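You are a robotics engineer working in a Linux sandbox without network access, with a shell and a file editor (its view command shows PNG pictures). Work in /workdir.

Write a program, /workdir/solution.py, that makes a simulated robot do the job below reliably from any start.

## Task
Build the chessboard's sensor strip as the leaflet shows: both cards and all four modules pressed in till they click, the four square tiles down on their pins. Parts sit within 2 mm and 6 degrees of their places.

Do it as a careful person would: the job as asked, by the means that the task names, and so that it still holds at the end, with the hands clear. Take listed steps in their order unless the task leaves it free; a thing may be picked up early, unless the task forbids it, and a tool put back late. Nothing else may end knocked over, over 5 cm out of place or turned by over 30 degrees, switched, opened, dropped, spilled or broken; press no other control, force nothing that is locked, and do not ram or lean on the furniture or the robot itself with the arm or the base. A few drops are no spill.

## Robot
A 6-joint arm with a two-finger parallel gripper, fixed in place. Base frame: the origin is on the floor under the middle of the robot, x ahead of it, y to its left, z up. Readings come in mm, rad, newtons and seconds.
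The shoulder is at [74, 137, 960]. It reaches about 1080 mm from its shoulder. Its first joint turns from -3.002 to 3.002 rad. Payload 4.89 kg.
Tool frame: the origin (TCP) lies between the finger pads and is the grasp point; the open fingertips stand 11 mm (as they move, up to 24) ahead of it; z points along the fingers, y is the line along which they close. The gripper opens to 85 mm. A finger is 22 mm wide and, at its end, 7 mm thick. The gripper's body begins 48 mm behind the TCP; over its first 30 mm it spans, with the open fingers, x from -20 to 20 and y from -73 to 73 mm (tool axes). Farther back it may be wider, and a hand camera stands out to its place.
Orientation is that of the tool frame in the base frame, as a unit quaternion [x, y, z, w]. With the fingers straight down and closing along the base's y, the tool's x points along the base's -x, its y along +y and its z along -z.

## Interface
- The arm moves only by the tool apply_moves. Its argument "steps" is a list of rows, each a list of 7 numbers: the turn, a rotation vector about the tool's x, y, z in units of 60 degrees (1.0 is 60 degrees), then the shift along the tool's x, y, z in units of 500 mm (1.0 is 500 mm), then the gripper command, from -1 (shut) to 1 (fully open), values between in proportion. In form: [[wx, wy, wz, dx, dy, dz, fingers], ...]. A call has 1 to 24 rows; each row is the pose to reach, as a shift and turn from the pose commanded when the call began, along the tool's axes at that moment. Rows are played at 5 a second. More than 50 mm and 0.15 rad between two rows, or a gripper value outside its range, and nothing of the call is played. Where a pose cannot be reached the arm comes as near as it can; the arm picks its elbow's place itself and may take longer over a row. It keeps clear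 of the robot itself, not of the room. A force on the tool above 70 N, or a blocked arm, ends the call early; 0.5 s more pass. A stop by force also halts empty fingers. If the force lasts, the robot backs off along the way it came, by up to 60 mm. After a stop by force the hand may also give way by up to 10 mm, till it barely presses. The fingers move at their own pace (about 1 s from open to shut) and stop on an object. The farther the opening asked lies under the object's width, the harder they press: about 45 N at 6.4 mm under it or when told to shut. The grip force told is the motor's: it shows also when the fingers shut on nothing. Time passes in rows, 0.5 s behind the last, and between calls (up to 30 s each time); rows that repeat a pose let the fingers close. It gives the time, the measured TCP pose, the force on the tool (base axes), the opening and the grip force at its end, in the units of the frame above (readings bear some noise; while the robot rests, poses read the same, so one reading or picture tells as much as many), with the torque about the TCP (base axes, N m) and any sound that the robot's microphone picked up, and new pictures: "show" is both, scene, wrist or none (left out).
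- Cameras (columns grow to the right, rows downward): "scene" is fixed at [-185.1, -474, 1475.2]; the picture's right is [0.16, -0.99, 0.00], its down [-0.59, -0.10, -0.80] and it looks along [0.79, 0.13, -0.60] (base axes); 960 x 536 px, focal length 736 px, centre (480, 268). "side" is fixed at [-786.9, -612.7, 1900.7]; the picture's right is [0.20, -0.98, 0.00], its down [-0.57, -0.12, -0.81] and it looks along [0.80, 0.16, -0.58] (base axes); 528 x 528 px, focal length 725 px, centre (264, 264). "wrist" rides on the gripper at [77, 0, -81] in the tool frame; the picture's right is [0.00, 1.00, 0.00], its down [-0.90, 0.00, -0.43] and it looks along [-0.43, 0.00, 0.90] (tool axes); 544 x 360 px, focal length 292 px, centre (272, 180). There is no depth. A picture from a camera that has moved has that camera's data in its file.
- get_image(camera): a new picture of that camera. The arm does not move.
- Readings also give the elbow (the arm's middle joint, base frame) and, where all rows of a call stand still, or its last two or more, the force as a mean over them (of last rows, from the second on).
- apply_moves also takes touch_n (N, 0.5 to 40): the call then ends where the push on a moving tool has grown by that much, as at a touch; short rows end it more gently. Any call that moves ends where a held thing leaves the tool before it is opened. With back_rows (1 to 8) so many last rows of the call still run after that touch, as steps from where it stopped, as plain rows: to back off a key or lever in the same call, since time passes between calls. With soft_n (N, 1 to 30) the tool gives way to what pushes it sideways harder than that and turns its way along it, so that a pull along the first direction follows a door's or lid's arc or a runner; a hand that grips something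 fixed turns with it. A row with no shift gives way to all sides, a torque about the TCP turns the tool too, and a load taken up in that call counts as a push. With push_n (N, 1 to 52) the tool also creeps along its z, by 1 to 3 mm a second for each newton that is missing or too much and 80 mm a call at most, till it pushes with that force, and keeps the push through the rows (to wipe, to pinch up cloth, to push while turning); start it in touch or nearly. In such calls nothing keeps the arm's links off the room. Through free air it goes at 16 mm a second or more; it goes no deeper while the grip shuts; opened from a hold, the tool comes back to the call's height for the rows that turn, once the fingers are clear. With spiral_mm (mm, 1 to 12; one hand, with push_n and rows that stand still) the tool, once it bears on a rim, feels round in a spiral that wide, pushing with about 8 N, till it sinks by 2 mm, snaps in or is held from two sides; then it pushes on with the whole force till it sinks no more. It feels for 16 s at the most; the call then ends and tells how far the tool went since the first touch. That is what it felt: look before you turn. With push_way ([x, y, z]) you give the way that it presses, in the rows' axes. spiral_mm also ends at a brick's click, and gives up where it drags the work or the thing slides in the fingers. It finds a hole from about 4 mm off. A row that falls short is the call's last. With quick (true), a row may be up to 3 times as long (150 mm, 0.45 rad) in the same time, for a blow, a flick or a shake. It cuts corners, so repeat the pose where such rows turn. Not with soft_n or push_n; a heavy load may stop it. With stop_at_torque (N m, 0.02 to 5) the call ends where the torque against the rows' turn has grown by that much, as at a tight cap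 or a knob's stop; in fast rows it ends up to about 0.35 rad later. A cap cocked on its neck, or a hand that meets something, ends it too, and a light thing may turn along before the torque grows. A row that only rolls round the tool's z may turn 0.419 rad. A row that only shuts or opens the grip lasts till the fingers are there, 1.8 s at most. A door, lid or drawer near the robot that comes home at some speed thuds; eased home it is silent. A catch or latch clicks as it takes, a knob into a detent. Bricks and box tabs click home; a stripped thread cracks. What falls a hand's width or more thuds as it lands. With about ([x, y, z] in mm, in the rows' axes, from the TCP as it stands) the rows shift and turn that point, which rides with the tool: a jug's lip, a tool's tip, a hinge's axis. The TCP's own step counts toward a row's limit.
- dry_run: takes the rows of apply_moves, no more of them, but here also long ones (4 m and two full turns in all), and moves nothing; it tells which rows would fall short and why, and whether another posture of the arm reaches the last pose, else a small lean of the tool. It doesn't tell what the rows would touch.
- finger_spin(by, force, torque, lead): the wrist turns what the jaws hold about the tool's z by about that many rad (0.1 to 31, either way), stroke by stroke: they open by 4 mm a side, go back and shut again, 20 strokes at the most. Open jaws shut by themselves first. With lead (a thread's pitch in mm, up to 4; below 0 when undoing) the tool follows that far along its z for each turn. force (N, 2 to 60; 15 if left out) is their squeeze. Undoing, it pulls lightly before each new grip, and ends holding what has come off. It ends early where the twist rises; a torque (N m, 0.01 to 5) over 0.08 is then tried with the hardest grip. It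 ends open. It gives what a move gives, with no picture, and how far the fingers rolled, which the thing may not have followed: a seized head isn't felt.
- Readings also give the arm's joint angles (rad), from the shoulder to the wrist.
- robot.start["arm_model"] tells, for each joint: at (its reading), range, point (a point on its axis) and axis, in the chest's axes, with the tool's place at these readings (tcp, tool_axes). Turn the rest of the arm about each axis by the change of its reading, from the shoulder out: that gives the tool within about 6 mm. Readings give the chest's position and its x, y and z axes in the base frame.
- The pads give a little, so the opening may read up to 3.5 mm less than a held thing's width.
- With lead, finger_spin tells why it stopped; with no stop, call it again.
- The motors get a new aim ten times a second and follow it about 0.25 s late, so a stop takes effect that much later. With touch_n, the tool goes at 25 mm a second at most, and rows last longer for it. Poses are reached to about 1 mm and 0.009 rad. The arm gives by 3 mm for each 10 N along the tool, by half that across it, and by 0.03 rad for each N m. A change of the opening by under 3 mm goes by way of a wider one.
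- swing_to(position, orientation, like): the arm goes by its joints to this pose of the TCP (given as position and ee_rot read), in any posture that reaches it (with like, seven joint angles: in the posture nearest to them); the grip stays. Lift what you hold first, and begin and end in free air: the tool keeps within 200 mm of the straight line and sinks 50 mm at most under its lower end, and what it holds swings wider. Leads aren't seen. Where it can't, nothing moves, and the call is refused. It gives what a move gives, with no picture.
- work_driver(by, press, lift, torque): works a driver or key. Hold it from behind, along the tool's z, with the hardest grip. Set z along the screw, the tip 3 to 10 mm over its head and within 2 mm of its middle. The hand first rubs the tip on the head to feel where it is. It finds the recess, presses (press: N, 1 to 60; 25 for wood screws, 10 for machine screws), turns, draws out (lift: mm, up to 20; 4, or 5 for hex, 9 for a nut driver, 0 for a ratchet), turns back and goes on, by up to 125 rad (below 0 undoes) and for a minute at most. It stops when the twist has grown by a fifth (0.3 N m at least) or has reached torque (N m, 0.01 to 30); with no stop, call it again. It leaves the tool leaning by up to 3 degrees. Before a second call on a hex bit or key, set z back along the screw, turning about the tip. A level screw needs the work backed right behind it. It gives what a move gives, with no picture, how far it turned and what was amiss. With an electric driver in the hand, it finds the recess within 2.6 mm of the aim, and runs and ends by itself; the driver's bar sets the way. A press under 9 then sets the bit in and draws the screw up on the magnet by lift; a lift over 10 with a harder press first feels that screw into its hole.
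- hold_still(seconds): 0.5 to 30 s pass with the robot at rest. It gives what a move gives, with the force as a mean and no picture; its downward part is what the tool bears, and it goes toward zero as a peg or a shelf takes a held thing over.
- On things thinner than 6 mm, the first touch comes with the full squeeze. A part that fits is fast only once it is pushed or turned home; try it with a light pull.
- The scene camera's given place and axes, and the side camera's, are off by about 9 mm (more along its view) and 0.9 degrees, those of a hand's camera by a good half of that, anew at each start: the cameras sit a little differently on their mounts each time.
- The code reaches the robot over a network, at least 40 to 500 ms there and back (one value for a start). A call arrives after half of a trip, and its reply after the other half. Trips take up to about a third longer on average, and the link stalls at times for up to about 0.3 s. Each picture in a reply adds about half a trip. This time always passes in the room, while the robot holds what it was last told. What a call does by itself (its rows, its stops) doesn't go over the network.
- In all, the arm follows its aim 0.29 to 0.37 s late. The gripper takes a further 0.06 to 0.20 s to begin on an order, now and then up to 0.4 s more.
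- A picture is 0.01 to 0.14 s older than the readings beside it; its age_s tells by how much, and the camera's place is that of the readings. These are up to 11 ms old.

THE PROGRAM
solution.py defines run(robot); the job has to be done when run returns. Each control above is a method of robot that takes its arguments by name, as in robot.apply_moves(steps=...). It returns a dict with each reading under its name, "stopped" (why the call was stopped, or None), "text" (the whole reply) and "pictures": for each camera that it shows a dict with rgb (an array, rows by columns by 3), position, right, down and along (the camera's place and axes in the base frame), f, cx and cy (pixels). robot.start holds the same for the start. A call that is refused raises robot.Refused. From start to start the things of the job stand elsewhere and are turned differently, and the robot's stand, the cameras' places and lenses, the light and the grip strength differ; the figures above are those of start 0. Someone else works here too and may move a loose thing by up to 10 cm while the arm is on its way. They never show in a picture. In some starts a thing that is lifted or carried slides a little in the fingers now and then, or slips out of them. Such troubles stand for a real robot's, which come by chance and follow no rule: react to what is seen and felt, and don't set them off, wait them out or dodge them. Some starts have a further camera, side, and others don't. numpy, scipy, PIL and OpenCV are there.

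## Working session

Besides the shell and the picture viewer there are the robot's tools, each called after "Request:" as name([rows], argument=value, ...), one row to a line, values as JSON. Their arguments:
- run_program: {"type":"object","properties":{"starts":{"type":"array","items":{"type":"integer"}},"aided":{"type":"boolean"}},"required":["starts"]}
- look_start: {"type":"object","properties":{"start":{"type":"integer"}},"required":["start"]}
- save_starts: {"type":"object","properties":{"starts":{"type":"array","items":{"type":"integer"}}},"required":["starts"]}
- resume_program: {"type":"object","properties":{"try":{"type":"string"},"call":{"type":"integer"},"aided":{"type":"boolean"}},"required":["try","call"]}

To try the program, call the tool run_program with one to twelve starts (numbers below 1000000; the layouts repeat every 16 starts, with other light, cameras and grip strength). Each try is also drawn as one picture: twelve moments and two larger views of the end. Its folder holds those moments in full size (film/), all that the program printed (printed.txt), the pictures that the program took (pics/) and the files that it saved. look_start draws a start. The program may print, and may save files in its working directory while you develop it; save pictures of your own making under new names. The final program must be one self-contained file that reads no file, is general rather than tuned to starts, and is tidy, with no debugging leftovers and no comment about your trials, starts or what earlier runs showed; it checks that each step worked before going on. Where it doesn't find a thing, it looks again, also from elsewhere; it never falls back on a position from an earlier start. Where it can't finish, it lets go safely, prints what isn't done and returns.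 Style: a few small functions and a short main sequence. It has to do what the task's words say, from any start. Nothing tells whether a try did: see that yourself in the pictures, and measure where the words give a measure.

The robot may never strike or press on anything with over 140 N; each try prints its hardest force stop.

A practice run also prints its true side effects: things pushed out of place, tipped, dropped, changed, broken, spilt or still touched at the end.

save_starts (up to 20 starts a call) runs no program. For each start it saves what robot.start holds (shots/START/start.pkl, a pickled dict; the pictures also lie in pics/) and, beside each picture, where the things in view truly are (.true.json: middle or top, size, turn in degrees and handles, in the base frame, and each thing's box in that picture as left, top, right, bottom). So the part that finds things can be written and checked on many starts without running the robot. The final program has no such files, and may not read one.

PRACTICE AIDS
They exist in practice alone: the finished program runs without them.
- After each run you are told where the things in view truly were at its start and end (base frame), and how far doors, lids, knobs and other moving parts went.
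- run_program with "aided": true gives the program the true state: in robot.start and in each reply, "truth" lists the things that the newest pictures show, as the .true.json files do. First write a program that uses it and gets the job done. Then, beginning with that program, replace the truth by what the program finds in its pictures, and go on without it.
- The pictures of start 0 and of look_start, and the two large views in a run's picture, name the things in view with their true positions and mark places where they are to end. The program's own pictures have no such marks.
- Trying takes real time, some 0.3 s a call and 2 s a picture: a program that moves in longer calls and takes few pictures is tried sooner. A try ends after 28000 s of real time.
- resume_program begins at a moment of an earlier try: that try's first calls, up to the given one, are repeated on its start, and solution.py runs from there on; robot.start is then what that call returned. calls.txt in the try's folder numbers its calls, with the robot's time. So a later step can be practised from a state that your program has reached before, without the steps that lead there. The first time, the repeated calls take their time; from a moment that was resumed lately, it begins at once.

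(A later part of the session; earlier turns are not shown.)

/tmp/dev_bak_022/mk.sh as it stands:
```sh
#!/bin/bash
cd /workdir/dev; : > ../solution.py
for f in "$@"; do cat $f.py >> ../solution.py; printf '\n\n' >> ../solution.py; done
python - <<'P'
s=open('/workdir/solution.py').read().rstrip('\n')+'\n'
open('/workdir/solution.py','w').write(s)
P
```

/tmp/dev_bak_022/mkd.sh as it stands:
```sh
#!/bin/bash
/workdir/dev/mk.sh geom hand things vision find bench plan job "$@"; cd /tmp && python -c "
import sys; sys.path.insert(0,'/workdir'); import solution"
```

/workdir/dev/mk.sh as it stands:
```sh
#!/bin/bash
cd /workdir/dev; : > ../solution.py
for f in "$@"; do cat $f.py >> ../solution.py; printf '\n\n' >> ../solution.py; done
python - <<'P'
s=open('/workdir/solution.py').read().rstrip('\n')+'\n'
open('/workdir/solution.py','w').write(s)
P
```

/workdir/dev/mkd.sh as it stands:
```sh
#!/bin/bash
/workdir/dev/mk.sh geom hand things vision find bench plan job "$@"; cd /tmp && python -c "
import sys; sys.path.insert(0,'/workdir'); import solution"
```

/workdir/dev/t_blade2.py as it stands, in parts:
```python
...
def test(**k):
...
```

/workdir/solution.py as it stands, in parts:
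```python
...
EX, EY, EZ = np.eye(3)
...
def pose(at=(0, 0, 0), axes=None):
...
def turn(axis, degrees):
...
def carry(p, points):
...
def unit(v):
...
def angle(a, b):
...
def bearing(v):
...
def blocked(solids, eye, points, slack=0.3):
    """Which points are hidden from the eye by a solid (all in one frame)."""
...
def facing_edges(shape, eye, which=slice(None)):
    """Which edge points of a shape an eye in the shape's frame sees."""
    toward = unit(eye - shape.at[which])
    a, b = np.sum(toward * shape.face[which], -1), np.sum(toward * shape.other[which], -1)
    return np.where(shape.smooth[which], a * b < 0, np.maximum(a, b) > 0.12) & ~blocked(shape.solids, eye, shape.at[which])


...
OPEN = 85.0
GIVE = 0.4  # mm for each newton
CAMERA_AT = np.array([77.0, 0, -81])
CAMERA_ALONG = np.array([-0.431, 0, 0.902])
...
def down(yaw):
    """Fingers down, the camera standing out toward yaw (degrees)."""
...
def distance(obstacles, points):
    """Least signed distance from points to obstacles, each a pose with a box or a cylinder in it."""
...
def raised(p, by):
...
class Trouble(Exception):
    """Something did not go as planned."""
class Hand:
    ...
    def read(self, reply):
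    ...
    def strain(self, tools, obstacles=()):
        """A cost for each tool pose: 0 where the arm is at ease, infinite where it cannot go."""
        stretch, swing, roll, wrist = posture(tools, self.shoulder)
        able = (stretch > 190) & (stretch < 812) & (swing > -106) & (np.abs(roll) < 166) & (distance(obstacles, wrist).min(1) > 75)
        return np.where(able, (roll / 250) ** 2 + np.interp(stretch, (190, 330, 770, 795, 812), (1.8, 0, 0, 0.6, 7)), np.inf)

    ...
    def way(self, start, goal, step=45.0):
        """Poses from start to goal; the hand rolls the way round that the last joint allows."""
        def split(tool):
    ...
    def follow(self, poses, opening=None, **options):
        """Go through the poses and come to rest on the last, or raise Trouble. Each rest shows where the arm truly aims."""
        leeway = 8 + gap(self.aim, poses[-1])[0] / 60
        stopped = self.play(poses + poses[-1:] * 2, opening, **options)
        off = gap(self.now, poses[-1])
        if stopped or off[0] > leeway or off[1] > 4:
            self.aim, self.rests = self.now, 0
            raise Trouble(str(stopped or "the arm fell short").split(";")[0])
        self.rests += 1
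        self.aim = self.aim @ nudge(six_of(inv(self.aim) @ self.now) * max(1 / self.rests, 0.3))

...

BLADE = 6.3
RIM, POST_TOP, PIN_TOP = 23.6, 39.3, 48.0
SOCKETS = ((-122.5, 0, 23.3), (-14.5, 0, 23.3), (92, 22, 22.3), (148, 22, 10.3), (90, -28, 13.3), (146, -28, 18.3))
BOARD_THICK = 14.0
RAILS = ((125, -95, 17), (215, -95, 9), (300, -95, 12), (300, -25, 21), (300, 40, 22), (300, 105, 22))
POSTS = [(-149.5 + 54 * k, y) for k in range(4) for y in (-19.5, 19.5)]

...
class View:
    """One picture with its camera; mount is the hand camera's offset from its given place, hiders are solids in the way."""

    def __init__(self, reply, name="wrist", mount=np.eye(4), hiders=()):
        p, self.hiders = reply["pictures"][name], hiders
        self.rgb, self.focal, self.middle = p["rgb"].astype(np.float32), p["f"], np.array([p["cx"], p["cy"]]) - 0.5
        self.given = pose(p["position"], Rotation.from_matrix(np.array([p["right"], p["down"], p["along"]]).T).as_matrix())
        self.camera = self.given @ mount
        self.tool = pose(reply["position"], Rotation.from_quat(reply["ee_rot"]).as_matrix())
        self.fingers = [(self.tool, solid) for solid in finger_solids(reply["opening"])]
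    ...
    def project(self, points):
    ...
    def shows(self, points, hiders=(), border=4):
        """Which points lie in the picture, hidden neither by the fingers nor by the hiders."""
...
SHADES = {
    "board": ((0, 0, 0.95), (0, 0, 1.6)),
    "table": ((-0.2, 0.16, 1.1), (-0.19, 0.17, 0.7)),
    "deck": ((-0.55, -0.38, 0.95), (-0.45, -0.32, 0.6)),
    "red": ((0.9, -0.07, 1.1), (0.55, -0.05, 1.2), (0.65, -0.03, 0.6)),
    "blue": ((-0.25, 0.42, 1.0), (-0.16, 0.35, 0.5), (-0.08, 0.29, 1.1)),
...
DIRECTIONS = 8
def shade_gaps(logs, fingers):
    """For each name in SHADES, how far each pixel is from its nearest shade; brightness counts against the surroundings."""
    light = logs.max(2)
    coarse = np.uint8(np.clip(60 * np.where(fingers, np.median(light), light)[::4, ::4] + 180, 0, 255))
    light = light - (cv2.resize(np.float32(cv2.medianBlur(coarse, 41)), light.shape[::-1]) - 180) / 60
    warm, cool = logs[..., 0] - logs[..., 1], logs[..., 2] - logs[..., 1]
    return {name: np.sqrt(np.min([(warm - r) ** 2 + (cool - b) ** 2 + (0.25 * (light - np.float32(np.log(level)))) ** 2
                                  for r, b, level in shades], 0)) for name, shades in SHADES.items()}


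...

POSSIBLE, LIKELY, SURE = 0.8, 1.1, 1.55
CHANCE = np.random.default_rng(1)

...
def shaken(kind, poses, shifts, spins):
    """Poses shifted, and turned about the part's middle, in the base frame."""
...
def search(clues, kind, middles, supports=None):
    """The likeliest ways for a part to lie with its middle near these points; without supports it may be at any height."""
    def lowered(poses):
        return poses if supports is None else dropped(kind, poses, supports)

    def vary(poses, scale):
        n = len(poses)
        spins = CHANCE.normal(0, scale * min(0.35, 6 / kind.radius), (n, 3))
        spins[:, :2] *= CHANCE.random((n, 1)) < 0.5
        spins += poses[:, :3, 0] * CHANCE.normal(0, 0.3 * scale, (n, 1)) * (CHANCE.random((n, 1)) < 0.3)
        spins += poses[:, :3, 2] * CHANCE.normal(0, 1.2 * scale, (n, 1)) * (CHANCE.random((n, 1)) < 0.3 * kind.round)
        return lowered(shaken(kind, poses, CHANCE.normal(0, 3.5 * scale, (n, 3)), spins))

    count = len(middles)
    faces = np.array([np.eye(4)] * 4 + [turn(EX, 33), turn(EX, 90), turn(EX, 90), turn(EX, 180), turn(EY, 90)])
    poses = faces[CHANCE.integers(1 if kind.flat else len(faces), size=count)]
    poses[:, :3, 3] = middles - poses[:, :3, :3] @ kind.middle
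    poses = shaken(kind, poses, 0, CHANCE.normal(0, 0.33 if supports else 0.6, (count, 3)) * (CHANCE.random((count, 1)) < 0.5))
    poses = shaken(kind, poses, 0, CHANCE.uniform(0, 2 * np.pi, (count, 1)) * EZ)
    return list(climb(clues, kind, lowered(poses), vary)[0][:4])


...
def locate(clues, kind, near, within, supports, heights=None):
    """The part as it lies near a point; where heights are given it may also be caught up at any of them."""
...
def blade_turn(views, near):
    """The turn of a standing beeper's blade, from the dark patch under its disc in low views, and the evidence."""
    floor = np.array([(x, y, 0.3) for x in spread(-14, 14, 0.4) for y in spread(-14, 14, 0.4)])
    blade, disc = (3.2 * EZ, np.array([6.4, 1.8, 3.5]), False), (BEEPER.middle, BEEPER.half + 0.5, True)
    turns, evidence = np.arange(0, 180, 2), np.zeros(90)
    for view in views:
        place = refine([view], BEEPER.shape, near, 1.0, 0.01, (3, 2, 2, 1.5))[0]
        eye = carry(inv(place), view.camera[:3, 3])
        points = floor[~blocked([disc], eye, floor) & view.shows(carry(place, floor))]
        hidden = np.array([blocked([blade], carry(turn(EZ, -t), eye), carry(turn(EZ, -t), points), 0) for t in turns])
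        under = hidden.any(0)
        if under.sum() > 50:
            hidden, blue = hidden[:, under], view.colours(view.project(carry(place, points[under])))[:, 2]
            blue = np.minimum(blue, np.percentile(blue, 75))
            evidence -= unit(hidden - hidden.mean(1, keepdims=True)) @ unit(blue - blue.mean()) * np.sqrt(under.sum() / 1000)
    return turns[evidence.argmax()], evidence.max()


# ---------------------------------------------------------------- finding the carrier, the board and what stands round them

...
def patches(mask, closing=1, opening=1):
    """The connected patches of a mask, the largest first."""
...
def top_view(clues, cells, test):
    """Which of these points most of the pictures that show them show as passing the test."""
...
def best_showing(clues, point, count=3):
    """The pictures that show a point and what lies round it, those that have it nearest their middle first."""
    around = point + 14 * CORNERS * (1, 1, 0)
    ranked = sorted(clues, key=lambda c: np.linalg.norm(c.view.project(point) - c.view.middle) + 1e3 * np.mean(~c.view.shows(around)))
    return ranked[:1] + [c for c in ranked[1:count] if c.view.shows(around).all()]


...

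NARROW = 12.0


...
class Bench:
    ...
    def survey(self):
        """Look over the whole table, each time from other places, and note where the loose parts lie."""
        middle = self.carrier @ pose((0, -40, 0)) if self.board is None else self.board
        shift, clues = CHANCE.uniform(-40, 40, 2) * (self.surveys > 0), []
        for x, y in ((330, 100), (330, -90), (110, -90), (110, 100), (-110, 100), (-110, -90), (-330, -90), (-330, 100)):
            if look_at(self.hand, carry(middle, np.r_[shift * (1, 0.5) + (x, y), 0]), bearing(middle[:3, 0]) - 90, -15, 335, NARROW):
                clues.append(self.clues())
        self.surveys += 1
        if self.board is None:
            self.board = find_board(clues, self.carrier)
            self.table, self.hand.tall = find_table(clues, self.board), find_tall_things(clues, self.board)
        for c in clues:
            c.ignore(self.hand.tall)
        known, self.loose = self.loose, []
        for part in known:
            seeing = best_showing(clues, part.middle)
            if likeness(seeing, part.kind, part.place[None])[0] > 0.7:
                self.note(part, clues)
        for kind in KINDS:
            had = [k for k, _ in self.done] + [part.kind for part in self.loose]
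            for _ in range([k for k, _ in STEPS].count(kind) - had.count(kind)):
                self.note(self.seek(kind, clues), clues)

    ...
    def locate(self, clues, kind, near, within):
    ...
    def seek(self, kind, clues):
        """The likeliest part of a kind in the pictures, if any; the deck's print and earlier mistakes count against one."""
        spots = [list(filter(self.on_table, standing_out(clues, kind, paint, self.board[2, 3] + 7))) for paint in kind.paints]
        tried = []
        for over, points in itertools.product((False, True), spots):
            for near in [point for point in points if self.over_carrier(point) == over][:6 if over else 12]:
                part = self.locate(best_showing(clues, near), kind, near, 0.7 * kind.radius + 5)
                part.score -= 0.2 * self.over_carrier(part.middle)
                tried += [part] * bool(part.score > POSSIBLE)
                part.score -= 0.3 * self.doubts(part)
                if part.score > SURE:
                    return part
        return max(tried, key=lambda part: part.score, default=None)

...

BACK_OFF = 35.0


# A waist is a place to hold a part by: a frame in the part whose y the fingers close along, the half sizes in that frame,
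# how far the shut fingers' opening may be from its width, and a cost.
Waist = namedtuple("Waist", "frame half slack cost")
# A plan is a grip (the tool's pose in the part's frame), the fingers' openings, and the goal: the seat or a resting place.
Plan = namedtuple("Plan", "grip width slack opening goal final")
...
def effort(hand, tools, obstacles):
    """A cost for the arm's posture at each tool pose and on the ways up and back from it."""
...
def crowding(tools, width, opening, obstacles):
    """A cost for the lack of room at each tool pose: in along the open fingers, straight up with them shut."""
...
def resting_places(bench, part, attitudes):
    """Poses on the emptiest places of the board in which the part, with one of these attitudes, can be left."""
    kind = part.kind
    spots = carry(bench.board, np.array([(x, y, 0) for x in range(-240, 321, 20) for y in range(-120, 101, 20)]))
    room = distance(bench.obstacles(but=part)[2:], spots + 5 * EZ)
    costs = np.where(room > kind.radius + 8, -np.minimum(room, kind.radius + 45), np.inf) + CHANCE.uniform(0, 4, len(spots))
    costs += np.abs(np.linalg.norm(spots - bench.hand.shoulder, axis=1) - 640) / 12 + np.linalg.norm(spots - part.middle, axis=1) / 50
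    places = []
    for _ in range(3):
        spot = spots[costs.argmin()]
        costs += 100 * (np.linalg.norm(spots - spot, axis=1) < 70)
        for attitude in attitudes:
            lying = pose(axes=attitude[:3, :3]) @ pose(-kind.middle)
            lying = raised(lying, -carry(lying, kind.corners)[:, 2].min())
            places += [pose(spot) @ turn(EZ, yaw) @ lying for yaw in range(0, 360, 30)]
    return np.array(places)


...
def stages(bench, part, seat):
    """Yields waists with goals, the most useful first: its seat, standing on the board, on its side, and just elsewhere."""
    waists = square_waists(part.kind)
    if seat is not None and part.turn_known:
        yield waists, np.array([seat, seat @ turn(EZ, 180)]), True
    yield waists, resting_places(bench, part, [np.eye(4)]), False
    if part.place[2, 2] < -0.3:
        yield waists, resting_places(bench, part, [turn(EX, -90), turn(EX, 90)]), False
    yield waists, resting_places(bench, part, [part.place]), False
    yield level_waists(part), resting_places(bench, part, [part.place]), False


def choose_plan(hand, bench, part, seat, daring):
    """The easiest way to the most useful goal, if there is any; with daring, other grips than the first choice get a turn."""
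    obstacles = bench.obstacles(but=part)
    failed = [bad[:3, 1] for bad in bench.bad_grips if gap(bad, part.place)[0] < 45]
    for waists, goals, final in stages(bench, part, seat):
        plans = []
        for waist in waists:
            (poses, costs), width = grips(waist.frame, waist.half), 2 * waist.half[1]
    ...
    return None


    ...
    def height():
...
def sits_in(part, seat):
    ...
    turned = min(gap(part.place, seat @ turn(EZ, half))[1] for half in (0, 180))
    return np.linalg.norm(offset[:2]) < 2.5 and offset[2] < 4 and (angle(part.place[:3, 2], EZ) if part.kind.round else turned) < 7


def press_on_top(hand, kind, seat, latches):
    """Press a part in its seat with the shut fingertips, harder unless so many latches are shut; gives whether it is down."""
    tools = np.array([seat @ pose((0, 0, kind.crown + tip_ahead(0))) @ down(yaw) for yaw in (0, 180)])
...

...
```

```bash
cd /workdir/dev; cp ../solution.py /tmp/before_tidy.py; mkdir -p /tmp/dev_bak_028 && cp *.py /tmp/dev_bak_028/; cat > /tmp/tidy.py <<'P'
import re
FILES=['geom','hand','things','vision','find','bench','plan','job']
S={f:open(f'/workdir/dev/{f}.py').read() for f in FILES}
def rep(a,b):
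    hits=[f for f in FILES if a in S[f]]
    assert len(hits)==1 and S[hits[0]].count(a)==1,(a,hits)
    S[hits[0]]=S[hits[0]].replace(a,b)
def brk(marked):
    """Break the line at the '¦' (which stands for one space) and align it with the innermost open bracket."""
    plain=marked.replace('¦',' ')
    f=[f for f in FILES if plain in S[f]]; assert len(f)==1 and S[f[0]].count(plain)==1,(marked,f)
    s=S[f[0]]; i=s.index(plain)+marked.index('¦'); start=s.rfind('\n',0,i)+1
    stack=[]
    for k,c in enumerate(s[start:i]):
        if c in '([{': stack.append(k)
        elif c in ')]}': stack.pop()
    assert stack,marked
    S[f[0]]=s[:i]+'\n'+' '*(stack[-1]+1)+s[i+1:]
for m in '''[:, None] * unit(b - a),¦unit(b - a), face, other, **more)
np.broadcast_to(face, at.shape),¦np.full((len(at), 2)
3 * self.step), EZ), out,¦radius * (high - low) / 5.7
np.array([hx, hy, hz]), False)¦for hx, y, hy, z, hz
tip - z, 4) for x in (-6, 0, 6)¦for y, z in ((7.5
for x in (-8, 8)¦for y, z in ((inner / 3
np.linalg.norm(b[:3] - a[:3]) / step,¦np.hypot(
[raised(end, floor - end[2, 3])¦for end in (start, goal) if
[shape.spots[spots], shape.at[edges],¦shape.at[edges] + shape.along
pose(p["position"],¦Rotation.from_matrix(
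carry(fit, corners))¦for view, fit, share in own
/ 0.08, 0, 1) - 0.2¦for k in range(DIRECTIONS)
np.float32(DIRECTIONS / np.pi)¦+ np.float32(DIRECTIONS + 0.5)
poses = shaken(kind, poses, 0,¦CHANCE.normal(0, 0.33
guesses += search(clues, kind,¦middles + np.outer(
2 * test(c) - 1)),¦at[..., 0], at[..., 1]
for patch in patches((beside | behind)¦& top_view(
for patch in patches(behind & ~beside¦& top_view(
np.array([620, 0, -200])),¦degrees + 180
[solid for part in self.loose if part is not but¦for solid in part.solids]
np.r_[shift * (1, 0.5) + (x, y), 0]),¦bearing(middle
self.board[2, 3] + 7)))¦for paint in kind.paints
range(-50, 51, 4),¦away + np.array
[self.locate(clues, kind, rough.middle, within)¦for within in (7, 16)]
np.array([x, 0, 30])),¦bearing(self.carrier
(self.carrier @ seat)[None])[0]¦for kind, seat in steps
kind.half, 3.5, 0),¦Waist(pose(kind.middle) @ turn(EZ, 90)
width / 2, height)),¦(2, width / 2, 3)
abs(a) < length - 8],¦np.arange(-1.5
np.where(leaning < most_lean,¦costs + effort(
crowding(goals[g[picks]] @ poses[batch[k[picks]]],¦width, opening, obstacles)
[:3, 1]) > 0.95¦for closing in failed
costs + extra, width, opening,¦goals, 38 if
if other is not part),¦key=lambda other'''.split('\n'): brk(m)
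rep('''    return np.where(shape.smooth[which], a * b < 0, np.maximum(a, b) > 0.12) & ~blocked(shape.solids, eye, shape.at[which])''',
'''    return (np.where(shape.smooth[which], a * b < 0, np.maximum(a, b) > 0.12)
            & ~blocked(shape.solids, eye, shape.at[which]))''')
rep('''        able = (stretch > 190) & (stretch < 812) & (swing > -106) & (np.abs(roll) < 166) & (distance(obstacles, wrist).min(1) > 75)
        return np.where(able, (roll / 250) ** 2 + np.interp(stretch, (190, 330, 770, 795, 812), (1.8, 0, 0, 0.6, 7)), np.inf)''',
'''        able = ((stretch > 190) & (stretch < 812) & (swing > -106) & (np.abs(roll) < 166)
                & (distance(obstacles, wrist).min(1) > 75))
        return np.where(able, (roll / 250) ** 2 + np.interp(stretch, (190, 330, 770, 795, 812), (1.8, 0, 0, 0.6, 7)),
                        np.inf)''')
rep('''"""Go through the poses and come to rest on the last, or raise Trouble. Each rest shows where the arm truly aims."""''',
'''"""Go through the poses and rest on the last, or raise Trouble. Each rest shows where the arm truly aims."""''')
rep('''"""One picture with its camera; mount is the hand camera's offset from its given place, hiders are solids in the way."""''',
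'''"""One picture with its camera; mount is the camera's offset from its given place, hiders are solids in the way."""''')
rep('''"""For each name in SHADES, how far each pixel is from its nearest shade; brightness counts against the surroundings."""''',
'''"""For each name in SHADES, each pixel's distance from its nearest shade; brightness is relative to all round."""''')
rep('''"""The likeliest ways for a part to lie with its middle near these points; without supports it may be at any height."""''',
'''"""The likeliest ways for a part to lie with its middle near these points; without supports, at any height."""''')
rep('''            evidence -= unit(hidden - hidden.mean(1, keepdims=True)) @ unit(blue - blue.mean()) * np.sqrt(under.sum() / 1000)''',
'''            evidence -= (unit(hidden - hidden.mean(1, keepdims=True)) @ unit(blue - blue.mean())
                         * np.sqrt(under.sum() / 1000))''')
rep('''finding the carrier, the board and what stands round them''','''finding the carrier and its surroundings''')
rep('''    ranked = sorted(clues, key=lambda c: np.linalg.norm(c.view.project(point) - c.view.middle) + 1e3 * np.mean(~c.view.shows(around)))''',
'''    ranked = sorted(clues, key=lambda c: (np.linalg.norm(c.view.project(point) - c.view.middle)
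                                          + 1e3 * np.mean(~c.view.shows(around))))''')
rep('''(110, 100), (-110, 100), (-110, -90), (-330, -90), (-330, 100)):''','''(110, 100),
                     (-110, 100), (-110, -90), (-330, -90), (-330, 100)):''')
rep('''"""The likeliest part of a kind in the pictures, if any; the deck's print and earlier mistakes count against one."""''',
'''"""The likeliest part of a kind in the pictures, if any; the printed deck and doubts count against one."""''')
rep('''# A waist is a place to hold a part by: a frame in the part whose y the fingers close along, the half sizes in that frame,
# how far the shut fingers' opening may be from its width, and a cost.''','''# A waist is a place to hold a part by: a frame in the part whose y the fingers close along, the half sizes in that
# frame, how far the shut fingers' opening may be from its width, and a cost.''')
rep('''# A plan is a grip (the tool's pose in the part's frame), the fingers' openings, and the goal: the seat or a resting place.''',
'''# A plan is a grip (the tool's pose in the part's frame), the fingers' openings, and a goal: seat or resting place.''')
rep('''    costs = np.where(room > kind.radius + 8, -np.minimum(room, kind.radius + 45), np.inf) + CHANCE.uniform(0, 4, len(spots))
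    costs += np.abs(np.linalg.norm(spots - bench.hand.shoulder, axis=1) - 640) / 12 + np.linalg.norm(spots - part.middle, axis=1) / 50''',
'''    costs = (np.where(room > kind.radius + 8, -np.minimum(room, kind.radius + 45), np.inf)
             + CHANCE.uniform(0, 4, len(spots)))
    costs += (np.abs(np.linalg.norm(spots - bench.hand.shoulder, axis=1) - 640) / 12
              + np.linalg.norm(spots - part.middle, axis=1) / 50)''')
rep('''"""Yields waists with goals, the most useful first: its seat, standing on the board, on its side, and just elsewhere."""''',
'''"""Yields waists with goals, the most useful first: its seat, standing on the board, on its side, elsewhere."""''')
rep('''"""The easiest way to the most useful goal, if there is any; with daring, other grips than the first choice get a turn."""''',
'''"""The easiest way to the most useful goal, if any; with daring, other grips than the first choice get a turn."""''')
rep('''    return np.linalg.norm(offset[:2]) < 2.5 and offset[2] < 4 and (angle(part.place[:3, 2], EZ) if part.kind.round else turned) < 7''',
'''    return (np.linalg.norm(offset[:2]) < 2.5 and offset[2] < 4
            and (angle(part.place[:3, 2], EZ) if part.kind.round else turned) < 7)''')
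rep('''"""Press a part in its seat with the shut fingertips, harder unless so many latches are shut; gives whether it is down."""''',
'''"""Press a seated part with the shut fingertips, harder if too few latches are shut; gives whether it is down."""''')
# explanations
rep('''GIVE = 0.4  # mm for each newton
CAMERA_AT = np.array([77.0, 0, -81])''','''GIVE = 0.4  # how far the arm yields, in mm for each newton
CAMERA_AT = np.array([77.0, 0, -81])  # in the tool's frame''')
rep('''BLADE = 6.3
RIM, POST_TOP, PIN_TOP = 23.6, 39.3, 48.0
SOCKETS =''','''BLADE = 6.3  # a contact blade's height
RIM, POST_TOP, PIN_TOP = 23.6, 39.3, 48.0  # heights on the carrier
# The carrier's sockets and the board's pairs of rails, each as x, y and half its length.
SOCKETS =''')
rep('''BOARD_THICK = 14.0
RAILS = ((125, -95, 17), (215, -95, 9), (300, -95, 12), (300, -25, 21), (300, 40, 22), (300, 105, 22))
''','''BOARD_THICK = 14.0
RAILS = ((125, -95, 17), (215, -95, 9), (300, -95, 12), (300, -25, 21), (300, 40, 22), (300, 105, 22))
''')
rep('''POSSIBLE, LIKELY, SURE = 0.8, 1.1, 1.55
''','''POSSIBLE, LIKELY, SURE = 0.8, 1.1, 1.55  # scores of a part that was found
''')
rep('''NARROW = 12.0
''','''NARROW = 12.0  # the fingers' opening that hides least of a picture
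''')
rep('''BACK_OFF = 35.0

''','''BACK_OFF = 35.0  # how far behind its grip the open hand begins and ends
''')
for f in FILES: open(f'/workdir/dev/{f}.py','w').write(S[f])
P
python /tmp/tidy.py && ./mkd.sh && python - <<'P'
import ast
def norm(p):
    t=ast.parse(open(p).read())
    for n in ast.walk(t):
        if isinstance(n,(ast.FunctionDef,ast.ClassDef,ast.Module)) and ast.get_docstring(n): n.body=n.body[1:]
    return ast.dump(t)
print('same code:',norm('/tmp/before_tidy.py')==norm('/workdir/solution.py'))
P
awk 'length($0)>120 {print FNR": "$0}' ../solution.py; grep -n "open(\|truth\|pickle\|start [0-9]\|trial\|debug" ../solution.py; grep -n "print(" ../solution.py; grep -n "BACK_OFF = " -A6 ../solution.py
```

```text
same code: True
1664:            print(f"{kind.name}: {trouble}")
1679:        print(f"cannot go on: {error!r}")
1682:    print("not done: " + ", ".join(kind.name for kind, _ in left) if left else "the sensor strip is built")
1273:BACK_OFF = 35.0  # how far behind its grip the open hand begins and ends
1274-
1275-# A waist is a place to hold a part by: a frame in the part whose y the fingers close along, the half sizes in that
1276-# frame, how far the shut fingers' opening may be from its width, and a cost.
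1277-Waist = namedtuple("Waist", "frame half slack cost")
1278-# A plan is a grip (the tool's pose in the part's frame), the fingers' openings, and a goal: seat or resting place.
1279-Plan = namedtuple("Plan", "grip width slack opening goal final")
```

```bash
cd /workdir; cp solution.py /tmp/final_v1.py; md5sum solution.py
```

```text
97b782700ad127e52130ec0831e6593a  solution.py
```

Request:
run_program(starts=[4004,4005,4006,4007,4008,4009,4010,4011,4012,4013,4014,4015])

```text
start 4004: the program ran to its end; ended at 780 s after 344 calls; force stops 0; side effects: none; picture: runs/029_start4004/film.png
truly, at the start (base frame, mm): dark square tile middle [1006.0, -141.0, 757.0], turned 163.0 degrees; light square tile middle [818.0, -94.0, 759.0], turned -26.0 degrees; dark square tile middle [608.0, -145.0, 755.0], turned -60.0 degrees; light square tile middle [702.0, -63.0, 757.0], turned 160.0 degrees; sensor card middle [557.0, -289.0, 764.0], turned -170.0 degrees; sensor card middle [329.0, -507.0, 764.0], turned -17.0 degrees; processor module middle [467.0, -674.0, 763.0], turned -175.0 degrees; beeper middle [637.0, -247.0, 763.0], turned -69.0 degrees; orange terminal block middle [450.0, -288.0, 748.0], turned 11.0 degrees; green terminal block middle [525.0, -405.0, 764.0], turned 96.0 degrees; sensor kit board middle [655.0, -336.0, 750.0], turned -135.0 degrees; strip carrier middle [687.0, -368.0, 778.0], turned -135.0 degrees
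truly, at the end (base frame, mm): dark square tile middle [1097.0, -155.0, 745.0], turned 132.0 degrees; light square tile middle [818.0, -94.0, 759.0], turned -26.0 degrees; dark square tile middle [793.0, -262.0, 798.0], turned 45.0 degrees; light square tile middle [701.0, -63.0, 757.0], turned 160.0 degrees; sensor card middle [698.0, -358.0, 781.0], turned -135.0 degrees; sensor card middle [774.0, -281.0, 781.0], turned 45.0 degrees; processor module middle [467.0, -674.0, 763.0], turned -175.0 degrees; beeper middle [637.0, -247.0, 763.0], turned -69.0 degrees; orange terminal block middle [450.0, -288.0, 748.0], turned 11.0 degrees; green terminal block middle [525.0, -405.0, 764.0], turned 96.0 degrees; sensor strip leaflet middle [980.0, -482.0, 873.0], turned -142.0 degrees
dark square tile: it has been moved
dark square tile: the fingers find no room round it
dark square tile: the fingers find no room round it
dark square tile: the fingers find no room round it
dark square tile: the fingers find no room round it
dark square tile: the fingers find no room round it
dark square tile: the fingers find no room round it
dark square tile: the fingers find no room round it
dark square tile: the fingers find no room round it
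dark square tile: the fingers find no room round it
dark square tile: the fingers find no room round it
dark square tile: the fingers find no room round it
not done: dark square tile, light square tile, light square tile, processor module, beeper, orange terminal block, green terminal block

start 4005: the program ran to its end; ended at 628 s after 251 calls; force stops 0; side effects: none; picture: runs/029_start4005/film.png
truly, at the start (base frame, mm): dark square tile middle [762.0, -110.0, 759.0], turned -143.0 degrees; light square tile middle [608.0, -191.0, 759.0], turned 105.0 degrees; dark square tile middle [910.0, -238.0, 756.0], turned -134.0 degrees; light square tile middle [935.0, -43.0, 753.0], turned 110.0 degrees; sensor card middle [472.0, -383.0, 764.0], turned 38.0 degrees; sensor card middle [547.0, -621.0, 750.0], turned 45.0 degrees; processor module middle [565.0, -533.0, 763.0], turned 134.0 degrees; beeper middle [377.0, -277.0, 749.0], turned 57.0 degrees; orange terminal block middle [260.0, -504.0, 750.0], turned 112.0 degrees; green terminal block middle [802.0, -390.0, 750.0], turned 52.0 degrees
truly, at the end (base frame, mm): dark square tile middle [758.0, -227.0, 798.0], turned -135.0 degrees; light square tile middle [719.0, -265.0, 798.0], turned -135.0 degrees; dark square tile middle [680.0, -303.0, 798.0], turned -135.0 degrees; light square tile middle [643.0, -342.0, 798.0], turned -135.0 degrees; sensor card middle [738.0, -246.0, 781.0], turned -135.0 degrees; sensor card middle [662.0, -322.0, 781.0], turned 45.0 degrees; processor module middle [602.0, -413.0, 781.0], turned 45.0 degrees; beeper middle [562.0, -453.0, 781.0], turned 44.0 degrees; orange terminal block middle [568.0, -376.0, 782.0], turned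 -135.0 degrees; green terminal block middle [529.0, -416.0, 782.0], turned -135.0 degrees; strip carrier middle [652.0, -332.0, 778.0], turned -135.0 degrees; sensor kit board middle [620.0, -301.0, 750.0], turned -135.0 degrees; sensor strip leaflet middle [925.0, -472.0, 873.0], turned -130.0 degrees
the sensor strip is built

start 4006: the program ran to its end; ended at 642 s after 343 calls; force stops 0; side effects: none; picture: runs/029_start4006/film.png
truly, at the start (base frame, mm): dark square tile middle [672.0, -238.0, 759.0], turned -137.0 degrees; light square tile middle [759.0, -128.0, 759.0], turned 30.0 degrees; dark square tile middle [1026.0, -265.0, 756.0], turned 153.0 degrees; light square tile middle [919.0, -95.0, 759.0], turned 53.0 degrees; sensor card middle [557.0, -356.0, 764.0], turned 6.0 degrees; sensor card middle [740.0, -521.0, 764.0], turned -104.0 degrees; processor module middle [347.0, -586.0, 757.0], turned -135.0 degrees; beeper middle [606.0, -726.0, 749.0], turned 168.0 degrees; orange terminal block middle [383.0, -537.0, 764.0], turned -31.0 degrees; green terminal block middle [462.0, -341.0, 750.0], turned -22.0 degrees
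truly, at the end (base frame, mm): dark square tile middle [828.0, -298.0, 798.0], turned -135.0 degrees; light square tile middle [759.0, -128.0, 759.0], turned 30.0 degrees; dark square tile middle [1084.0, -282.0, 745.0], turned 159.0 degrees; light square tile middle [919.0, -95.0, 759.0], turned 53.0 degrees; sensor card middle [809.0, -317.0, 781.0], turned 45.0 degrees; sensor card middle [733.0, -393.0, 781.0], turned 45.0 degrees; processor module middle [347.0, -586.0, 757.0], turned -135.0 degrees; beeper middle [606.0, -726.0, 749.0], turned 168.0 degrees; orange terminal block middle [383.0, -537.0, 764.0], turned -31.0 degrees; green terminal block middle [462.0, -341.0, 750.0], turned -22.0 degrees; sensor strip leaflet middle [1004.0, -545.0, 873.0], turned -132.0 degrees; strip carrier middle [723.0, -403.0, 778.0], turned -135.0 degrees; sensor kit board middle [691.0, -371.0, 750.0], turned -135.0 degrees
dark square tile: the fingers find no room round it
dark square tile: the fingers find no room round it
dark square tile: the fingers find no room round it
dark square tile: the fingers find no room round it
dark square tile: the fingers find no room round it
dark square tile: the fingers find no room round it
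dark square tile: the fingers find no room round it
dark square tile: the fingers find no room round it
dark square tile: the fingers find no room round it
dark square tile: the fingers find no room round it
dark square tile: the fingers find no room round it
dark square tile: the fingers find no room round it
not done: dark square tile, light square tile, light square tile, processor module, beeper, orange terminal block, green terminal block

start 4007: the program ran to its end; ended at 900 s after 344 calls; force stops 0; side effects: none; picture: runs/029_start4007/film.png
truly, at the start (base frame, mm): dark square tile middle [685.0, -74.0, 759.0], turned 86.0 degrees; light square tile middle [883.0, -42.0, 745.0], turned 125.0 degrees; dark square tile middle [407.0, -227.0, 759.0], turned 123.0 degrees; light square tile middle [775.0, 54.0, 752.0], turned 78.0 degrees; sensor card middle [210.0, -560.0, 750.0], turned 141.0 degrees; sensor card middle [366.0, -611.0, 764.0], turned -37.0 degrees; processor module middle [421.0, -540.0, 763.0], turned 18.0 degrees; beeper middle [409.0, -470.0, 763.0], turned 56.0 degrees; orange terminal block middle [307.0, -407.0, 764.0], turned 90.0 degrees; green terminal block middle [303.0, -222.0, 750.0], turned 112.0 degrees; yellow duster middle [252.0, -748.0, 756.0]; wash dish middle [256.0, -750.0, 753.0], turned -135.0 degrees; sensor strip leaflet middle [660.0, -575.0, 873.0], turned -133.0 degrees
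truly, at the end (base frame, mm): dark square tile middle [575.0, -267.0, 798.0], turned -135.0 degrees; light square tile middle [613.0, -229.0, 798.0], turned -134.0 degrees; dark square tile middle [651.0, -191.0, 798.0], turned -135.0 degrees; light square tile middle [537.0, -306.0, 798.0], turned -135.0 degrees; sensor card middle [556.0, -287.0, 781.0], turned 45.0 degrees; sensor card middle [633.0, -210.0, 781.0], turned 45.0 degrees; processor module middle [496.0, -378.0, 781.0], turned -135.0 degrees; beeper middle [457.0, -417.0, 781.0], turned 45.0 degrees; orange terminal block middle [462.0, -341.0, 782.0], turned 45.0 degrees; green terminal block middle [423.0, -381.0, 782.0], turned 45.0 degrees; strip carrier middle [546.0, -297.0, 778.0], turned -135.0 degrees; sensor kit board middle [514.0, -265.0, 750.0], turned -135.0 degrees; sensor strip leaflet middle [660.0, -575.0, 873.0], turned -133.0 degrees
sensor card: stopped in row 24: the held thing left the tool
dark square tile: stopped in row 3: the held thing left the tool
the sensor strip is built

start 4008: the program ran to its end; ended at 852 s after 325 calls; force stops 0; side effects: none; picture: runs/029_start4008/film.png
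truly, at the start (base frame, mm): dark square tile middle [793.0, -228.0, 759.0], turned 160.0 degrees; light square tile middle [898.0, -136.0, 745.0], turned -31.0 degrees; dark square tile middle [789.0, -52.0, 754.0], turned 151.0 degrees; light square tile middle [749.0, -402.0, 756.0], turned -45.0 degrees; sensor card middle [403.0, -594.0, 764.0], turned 101.0 degrees; sensor card middle [227.0, -582.0, 764.0], turned -107.0 degrees; processor module middle [466.0, -701.0, 749.0], turned 23.0 degrees; beeper middle [517.0, -347.0, 763.0], turned 31.0 degrees; orange terminal block middle [240.0, -486.0, 764.0], turned -27.0 degrees; green terminal block middle [380.0, -340.0, 764.0], turned -145.0 degrees; yellow duster middle [288.0, -854.0, 756.0]; wash dish middle [291.0, -856.0, 753.0], turned -135.0 degrees
truly, at the end (base frame, mm): dark square tile middle [610.0, -374.0, 798.0], turned 45.0 degrees; light square tile middle [572.0, -412.0, 798.0], turned -135.0 degrees; dark square tile middle [687.0, -297.0, 798.0], turned -135.0 degrees; light square tile middle [649.0, -335.0, 798.0], turned 45.0 degrees; sensor card middle [591.0, -392.0, 781.0], turned 44.0 degrees; sensor card middle [668.0, -316.0, 781.0], turned 45.0 degrees; processor module middle [531.0, -483.0, 781.0], turned -135.0 degrees; beeper middle [491.0, -522.0, 781.0], turned -136.0 degrees; orange terminal block middle [497.0, -446.0, 782.0], turned -135.0 degrees; green terminal block middle [457.0, -485.0, 782.0], turned -135.0 degrees; strip carrier middle [581.0, -402.0, 778.0], turned -135.0 degrees; sensor kit board middle [549.0, -371.0, 750.0], turned -135.0 degrees; sensor strip leaflet middle [833.0, -553.0, 873.0], turned -137.0 degrees
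sensor card: stopped in row 20: the held thing left the tool
dark square tile: stopped in row 10: the held thing left the tool
the sensor strip is built

start 4009: the program ran to its end; ended at 643 s after 245 calls; force stops 0; side effects: none; picture: runs/029_start4009/film.png
truly, at the start (base frame, mm): dark square tile middle [639.0, -440.0, 756.0], turned 162.0 degrees; light square tile middle [696.0, -228.0, 759.0], turned 54.0 degrees; dark square tile middle [523.0, -180.0, 759.0], turned 81.0 degrees; light square tile middle [634.0, -92.0, 759.0], turned 139.0 degrees; sensor card middle [377.0, -332.0, 764.0], turned 98.0 degrees; sensor card middle [235.0, -409.0, 764.0], turned -72.0 degrees; processor module middle [250.0, -525.0, 763.0], turned 26.0 degrees; beeper middle [163.0, -447.0, 749.0], turned 167.0 degrees; orange terminal block middle [133.0, -584.0, 750.0], turned -159.0 degrees; green terminal block middle [494.0, -306.0, 764.0], turned -125.0 degrees; strip carrier middle [510.0, -403.0, 778.0], turned -135.0 degrees; sensor kit board middle [479.0, -371.0, 750.0], turned -135.0 degrees; sensor strip leaflet middle [730.0, -571.0, 873.0], turned -136.0 degrees
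truly, at the end (base frame, mm): dark square tile middle [539.0, -374.0, 798.0], turned 45.0 degrees; light square tile middle [578.0, -336.0, 798.0], turned -135.0 degrees; dark square tile middle [616.0, -297.0, 798.0], turned 45.0 degrees; light square tile middle [501.0, -412.0, 798.0], turned 45.0 degrees; sensor card middle [520.0, -393.0, 781.0], turned 45.0 degrees; sensor card middle [597.0, -317.0, 781.0], turned 45.0 degrees; processor module middle [460.0, -484.0, 781.0], turned 45.0 degrees; beeper middle [421.0, -523.0, 781.0], turned 45.0 degrees; orange terminal block middle [427.0, -447.0, 782.0], turned -135.0 degrees; green terminal block middle [387.0, -486.0, 782.0], turned -135.0 degrees; strip carrier middle [510.0, -403.0, 778.0], turned -135.0 degrees; sensor kit board middle [479.0, -371.0, 750.0], turned -135.0 degrees; sensor strip leaflet middle [730.0, -571.0, 873.0], turned -136.0 degrees
the sensor strip is built

start 4010: the program ran to its end; ended at 634 s after 242 calls; force stops 0; side effects: none; picture: runs/029_start4010/film.png
truly, at the start (base frame, mm): dark square tile middle [980.0, -248.0, 755.0], turned -54.0 degrees; light square tile middle [808.0, -483.0, 756.0], turned 135.0 degrees; dark square tile middle [879.0, -412.0, 757.0], turned -158.0 degrees; light square tile middle [715.0, -183.0, 759.0], turned -35.0 degrees; sensor card middle [519.0, -771.0, 761.0], turned -68.0 degrees; sensor card middle [309.0, -694.0, 753.0], turned -92.0 degrees; processor module middle [543.0, -431.0, 763.0], turned -169.0 degrees; beeper middle [470.0, -348.0, 749.0], turned -41.0 degrees; orange terminal block middle [622.0, -655.0, 764.0], turned -28.0 degrees; green terminal block middle [589.0, -264.0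, 764.0], turned 48.0 degrees
truly, at the end (base frame, mm): dark square tile middle [758.0, -368.0, 798.0], turned -134.0 degrees; light square tile middle [643.0, -483.0, 798.0], turned 45.0 degrees; dark square tile middle [682.0, -445.0, 798.0], turned -135.0 degrees; light square tile middle [719.0, -407.0, 798.0], turned 45.0 degrees; sensor card middle [662.0, -464.0, 781.0], turned -135.0 degrees; sensor card middle [739.0, -387.0, 781.0], turned 45.0 degrees; processor module middle [603.0, -554.0, 781.0], turned 45.0 degrees; beeper middle [563.0, -594.0, 781.0], turned -134.0 degrees; orange terminal block middle [569.0, -518.0, 782.0], turned -135.0 degrees; green terminal block middle [529.0, -557.0, 782.0], turned -135.0 degrees; strip carrier middle [652.0, -474.0, 778.0], turned -135.0 degrees; sensor kit board middle [620.0, -442.0, 750.0], turned -135.0 degrees; sensor strip leaflet middle [933.0, -610.0, 873.0], turned -140.0 degrees
the sensor strip is built

start 4011: the program ran to its end; ended at 698 s after 285 calls; force stops 0; side effects: none; picture: runs/029_start4011/film.png
truly, at the start (base frame, mm): dark square tile middle [726.0, -362.0, 755.0], turned -101.0 degrees; light square tile middle [528.0, -233.0, 759.0], turned -107.0 degrees; dark square tile middle [462.0, -308.0, 759.0], turned -155.0 degrees; light square tile middle [677.0, -23.0, 757.0], turned -180.0 degrees; sensor card middle [427.0, -615.0, 764.0], turned -48.0 degrees; sensor card middle [347.0, -441.0, 764.0], turned -157.0 degrees; processor module middle [192.0, -414.0, 749.0], turned 38.0 degrees; beeper middle [417.0, -260.0, 763.0], turned -139.0 degrees; orange terminal block middle [276.0, -360.0, 764.0], turned -168.0 degrees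; green terminal block middle [163.0, -634.0, 750.0], turned 48.0 degrees; strip carrier middle [511.0, -403.0, 778.0], turned -135.0 degrees; sensor kit board middle [479.0, -371.0, 750.0], turned -135.0 degrees; sensor strip leaflet middle [703.0, -639.0, 873.0], turned -139.0 degrees
truly, at the end (base frame, mm): dark square tile middle [539.0, -373.0, 798.0], turned -135.0 degrees; light square tile middle [501.0, -412.0, 798.0], turned -135.0 degrees; dark square tile middle [616.0, -298.0, 798.0], turned -135.0 degrees; light square tile middle [578.0, -336.0, 798.0], turned 45.0 degrees; sensor card middle [597.0, -316.0, 781.0], turned 45.0 degrees; sensor card middle [520.0, -393.0, 781.0], turned -135.0 degrees; processor module middle [460.0, -483.0, 781.0], turned 45.0 degrees; beeper middle [421.0, -523.0, 781.0], turned -135.0 degrees; orange terminal block middle [427.0, -446.0, 782.0], turned 45.0 degrees; green terminal block middle [387.0, -486.0, 782.0], turned 45.0 degrees; strip carrier middle [510.0, -403.0, 778.0], turned -135.0 degrees; sensor kit board middle [479.0, -371.0, 750.0], turned -135.0 degrees; sensor strip leaflet middle [703.0, -639.0, 873.0], turned -139.0 degrees
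dark square tile: stopped in row 8: the held thing left the tool
dark square tile: stopped in row 7: the held thing left the tool
the sensor strip is built

start 4012: the program ran to its end; ended at 651 s after 257 calls; force stops 0; side effects: none; picture: runs/029_start4012/film.png
truly, at the start (base frame, mm): dark square tile middle [774.0, -57.0, 759.0], turned 37.0 degrees; light square tile middle [902.0, 17.0, 745.0], turned -154.0 degrees; dark square tile middle [640.0, -110.0, 759.0], turned -71.0 degrees; light square tile middle [971.0, -63.0, 745.0], turned 59.0 degrees; sensor card middle [391.0, -530.0, 764.0], turned 39.0 degrees; sensor card middle [542.0, -660.0, 750.0], turned -25.0 degrees; processor module middle [573.0, -255.0, 763.0], turned 51.0 degrees; beeper middle [363.0, -318.0, 749.0], turned -91.0 degrees; orange terminal block middle [489.0, -237.0, 764.0], turned -51.0 degrees; green terminal block middle [725.0, -127.0, 764.0], turned 84.0 degrees
truly, at the end (base frame, mm): dark square tile middle [680.0, -301.0, 798.0], turned 45.0 degrees; light square tile middle [719.0, -263.0, 798.0], turned -135.0 degrees; dark square tile middle [756.0, -225.0, 798.0], turned 45.0 degrees; light square tile middle [641.0, -340.0, 798.0], turned 45.0 degrees; sensor card middle [737.0, -244.0, 781.0], turned -135.0 degrees; sensor card middle [661.0, -321.0, 781.0], turned 45.0 degrees; processor module middle [601.0, -411.0, 781.0], turned 45.0 degrees; beeper middle [562.0, -451.0, 781.0], turned -134.0 degrees; orange terminal block middle [567.0, -375.0, 782.0], turned -135.0 degrees; green terminal block middle [528.0, -414.0, 782.0], turned 45.0 degrees; strip carrier middle [651.0, -331.0, 778.0], turned -135.0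 degrees; sensor kit board middle [620.0, -301.0, 750.0], turned -135.0 degrees; sensor strip leaflet middle [931.0, -468.0, 873.0], turned -128.0 degrees
sensor card: it is not where it was seen
the sensor strip is built

start 4013: the program ran to its end; ended at 646 s after 264 calls; force stops 0; side effects: none; picture: runs/029_start4013/film.png
truly, at the start (base frame, mm): dark square tile middle [907.0, -146.0, 759.0], turned 66.0 degrees; light square tile middle [616.0, -73.0, 755.0], turned 135.0 degrees; dark square tile middle [791.0, -146.0, 759.0], turned 53.0 degrees; light square tile middle [532.0, -250.0, 759.0], turned 180.0 degrees; sensor card middle [282.0, -374.0, 749.0], turned -154.0 degrees; sensor card middle [211.0, -454.0, 750.0], turned -143.0 degrees; processor module middle [585.0, -590.0, 749.0], turned -59.0 degrees; beeper middle [430.0, -700.0, 763.0], turned -161.0 degrees; orange terminal block middle [379.0, -443.0, 764.0], turned -74.0 degrees; green terminal block middle [571.0, -155.0, 764.0], turned -64.0 degrees
truly, at the end (base frame, mm): dark square tile middle [723.0, -262.0, 798.0], turned 45.0 degrees; light square tile middle [684.0, -300.0, 798.0], turned -135.0 degrees; dark square tile middle [645.0, -339.0, 798.0], turned 45.0 degrees; light square tile middle [607.0, -377.0, 798.0], turned 45.0 degrees; sensor card middle [703.0, -281.0, 781.0], turned -135.0 degrees; sensor card middle [626.0, -358.0, 781.0], turned 45.0 degrees; processor module middle [567.0, -448.0, 781.0], turned -135.0 degrees; beeper middle [527.0, -488.0, 781.0], turned -135.0 degrees; orange terminal block middle [533.0, -411.0, 782.0], turned -135.0 degrees; green terminal block middle [493.0, -451.0, 782.0],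 turned -135.0 degrees; strip carrier middle [616.0, -368.0, 778.0], turned -135.0 degrees; sensor kit board middle [585.0, -336.0, 750.0], turned -135.0 degrees; sensor strip leaflet middle [836.0, -540.0, 873.0], turned -136.0 degrees
light square tile: stopped in row 11: the held thing left the tool
the sensor strip is built

start 4014: the program ran to its end; ended at 706 s after 304 calls; force stops 0; side effects: none; picture: runs/029_start4014/film.png
truly, at the start (base frame, mm): dark square tile middle [818.0, -57.0, 745.0], turned -124.0 degrees; light square tile middle [684.0, -122.0, 759.0], turned 89.0 degrees; dark square tile middle [388.0, -301.0, 759.0], turned 137.0 degrees; light square tile middle [470.0, -202.0, 759.0], turned 178.0 degrees; sensor card middle [618.0, -483.0, 749.0], turned 40.0 degrees; sensor card middle [406.0, -709.0, 750.0], turned 30.0 degrees; processor module middle [506.0, -549.0, 763.0], turned 73.0 degrees; beeper middle [418.0, -544.0, 763.0], turned 30.0 degrees; orange terminal block middle [203.0, -469.0, 764.0], turned -157.0 degrees; green terminal block middle [325.0, -362.0, 764.0], turned -83.0 degrees
truly, at the end (base frame, mm): dark square tile middle [576.0, -338.0, 798.0], turned 45.0 degrees; light square tile middle [614.0, -301.0, 798.0], turned -135.0 degrees; dark square tile middle [652.0, -262.0, 798.0], turned -136.0 degrees; light square tile middle [537.0, -376.0, 798.0], turned 45.0 degrees; sensor card middle [556.0, -358.0, 781.0], turned 45.0 degrees; sensor card middle [633.0, -282.0, 781.0], turned 45.0 degrees; processor module middle [496.0, -448.0, 781.0], turned 44.0 degrees; beeper middle [456.0, -487.0, 781.0], turned 45.0 degrees; orange terminal block middle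 [462.0, -411.0, 782.0], turned -136.0 degrees; green terminal block middle [422.0, -450.0, 782.0], turned -135.0 degrees; strip carrier middle [546.0, -368.0, 778.0], turned -135.0 degrees; sensor kit board middle [514.0, -336.0, 750.0], turned -135.0 degrees; sensor strip leaflet middle [823.0, -479.0, 873.0], turned -136.0 degrees
sensor card: stopped in row 10: the held thing left the tool
dark square tile: it slipped out of the fingers
light square tile: it has been moved
the sensor strip is built

start 4015: the program ran to its end; ended at 968 s after 351 calls; force stops 0; side effects: none; picture: runs/029_start4015/film.png
truly, at the start (base frame, mm): dark square tile middle [954.0, -135.0, 754.0], turned 128.0 degrees; light square tile middle [622.0, -28.0, 759.0], turned 41.0 degrees; dark square tile middle [749.0, -69.0, 759.0], turned 170.0 degrees; light square tile middle [551.0, -199.0, 759.0], turned -42.0 degrees; sensor card middle [676.0, -417.0, 750.0], turned 36.0 degrees; sensor card middle [412.0, -342.0, 764.0], turned 132.0 degrees; processor module middle [561.0, -478.0, 763.0], turned -94.0 degrees; beeper middle [295.0, -492.0, 763.0], turned 47.0 degrees; orange terminal block middle [439.0, -221.0, 764.0], turned -126.0 degrees; green terminal block middle [555.0, -576.0, 750.0], turned 149.0 degrees
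truly, at the end (base frame, mm): dark square tile middle [722.0, -192.0, 798.0], turned -135.0 degrees; light square tile middle [684.0, -229.0, 798.0], turned 45.0 degrees; dark square tile middle [645.0, -268.0, 798.0], turned -135.0 degrees; light square tile middle [608.0, -306.0, 798.0], turned 46.0 degrees; sensor card middle [703.0, -211.0, 781.0], turned 45.0 degrees; sensor card middle [627.0, -287.0, 781.0], turned -135.0 degrees; processor module middle [567.0, -378.0, 781.0], turned -135.0 degrees; beeper middle [527.0, -417.0, 781.0], turned 45.0 degrees; orange terminal block middle [533.0, -341.0, 782.0], turned -135.0 degrees; green terminal block middle [493.0, -381.0, 782.0], turned 45.0 degrees; strip carrier middle [616.0, -297.0, 778.0], turned -135.0 degrees; sensor kit board middle [585.0, -265.0, 750.0], turned -135.0 degrees; sensor strip leaflet middle [831.0, -503.0, 873.0], turned -131.0 degrees
beeper: stopped in row 10: the held thing left the tool
green terminal block: stopped in row 18: the held thing left the tool
the sensor strip is built
```

```bash
cd /workdir; ls runs/029_start4006/pics | grep png | head -70 | tr '\n' ' '; echo; cat runs/029_start4006/pics/$(ls runs/029_start4006/pics | grep json | sed -n 20p); echo; sed -n '1,3p' runs/029_start4006/calls.txt
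```

```text
000_scene.png 000_side.png 000_wrist.png 002_wrist.png 004_wrist.png 007_wrist.png 009_wrist.png 012_wrist.png 015_wrist.png 017_wrist.png 020_wrist.png 022_wrist.png 025_wrist.png 027_wrist.png 030_wrist.png 032_wrist.png 035_wrist.png 037_wrist.png 040_wrist.png 044_wrist.png 052_wrist.png 062_wrist.png 065_wrist.png 068_wrist.png 073_wrist.png 080_wrist.png 089_wrist.png 092_wrist.png 094_wrist.png 098_wrist.png 105_wrist.png 107_wrist.png 110_wrist.png 113_wrist.png 116_wrist.png 118_wrist.png 120_wrist.png 122_wrist.png 124_wrist.png 127_wrist.png 129_wrist.png 131_wrist.png 133_wrist.png 136_wrist.png 139_wrist.png 141_wrist.png 144_wrist.png 146_wrist.png 148_wrist.png 150_wrist.png 152_wrist.png 154_wrist.png 157_wrist.png 159_wrist.png 161_wrist.png 165_wrist.png 167_wrist.png 169_wrist.png 171_wrist.png 173_wrist.png 175_wrist.png 178_wrist.png 180_wrist.png 182_wrist.png 184_wrist.png 186_wrist.png 190_wrist.png 192_wrist.png 194_wrist.png 196_wrist.png 
{"position": [765.8, -359.2, 929.2], "right": [-0.7041, 0.7101, -0.0023], "down": [0.6771, 0.6723, 0.2991], "along": [0.214, 0.2091, -0.9542], "f": 292.0, "cx": 272.0, "cy": 180.0, "age_s": 0.022}
1 0.2 s dry_run
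2 3.8 s apply_moves
3 4.3 s dry_run
```

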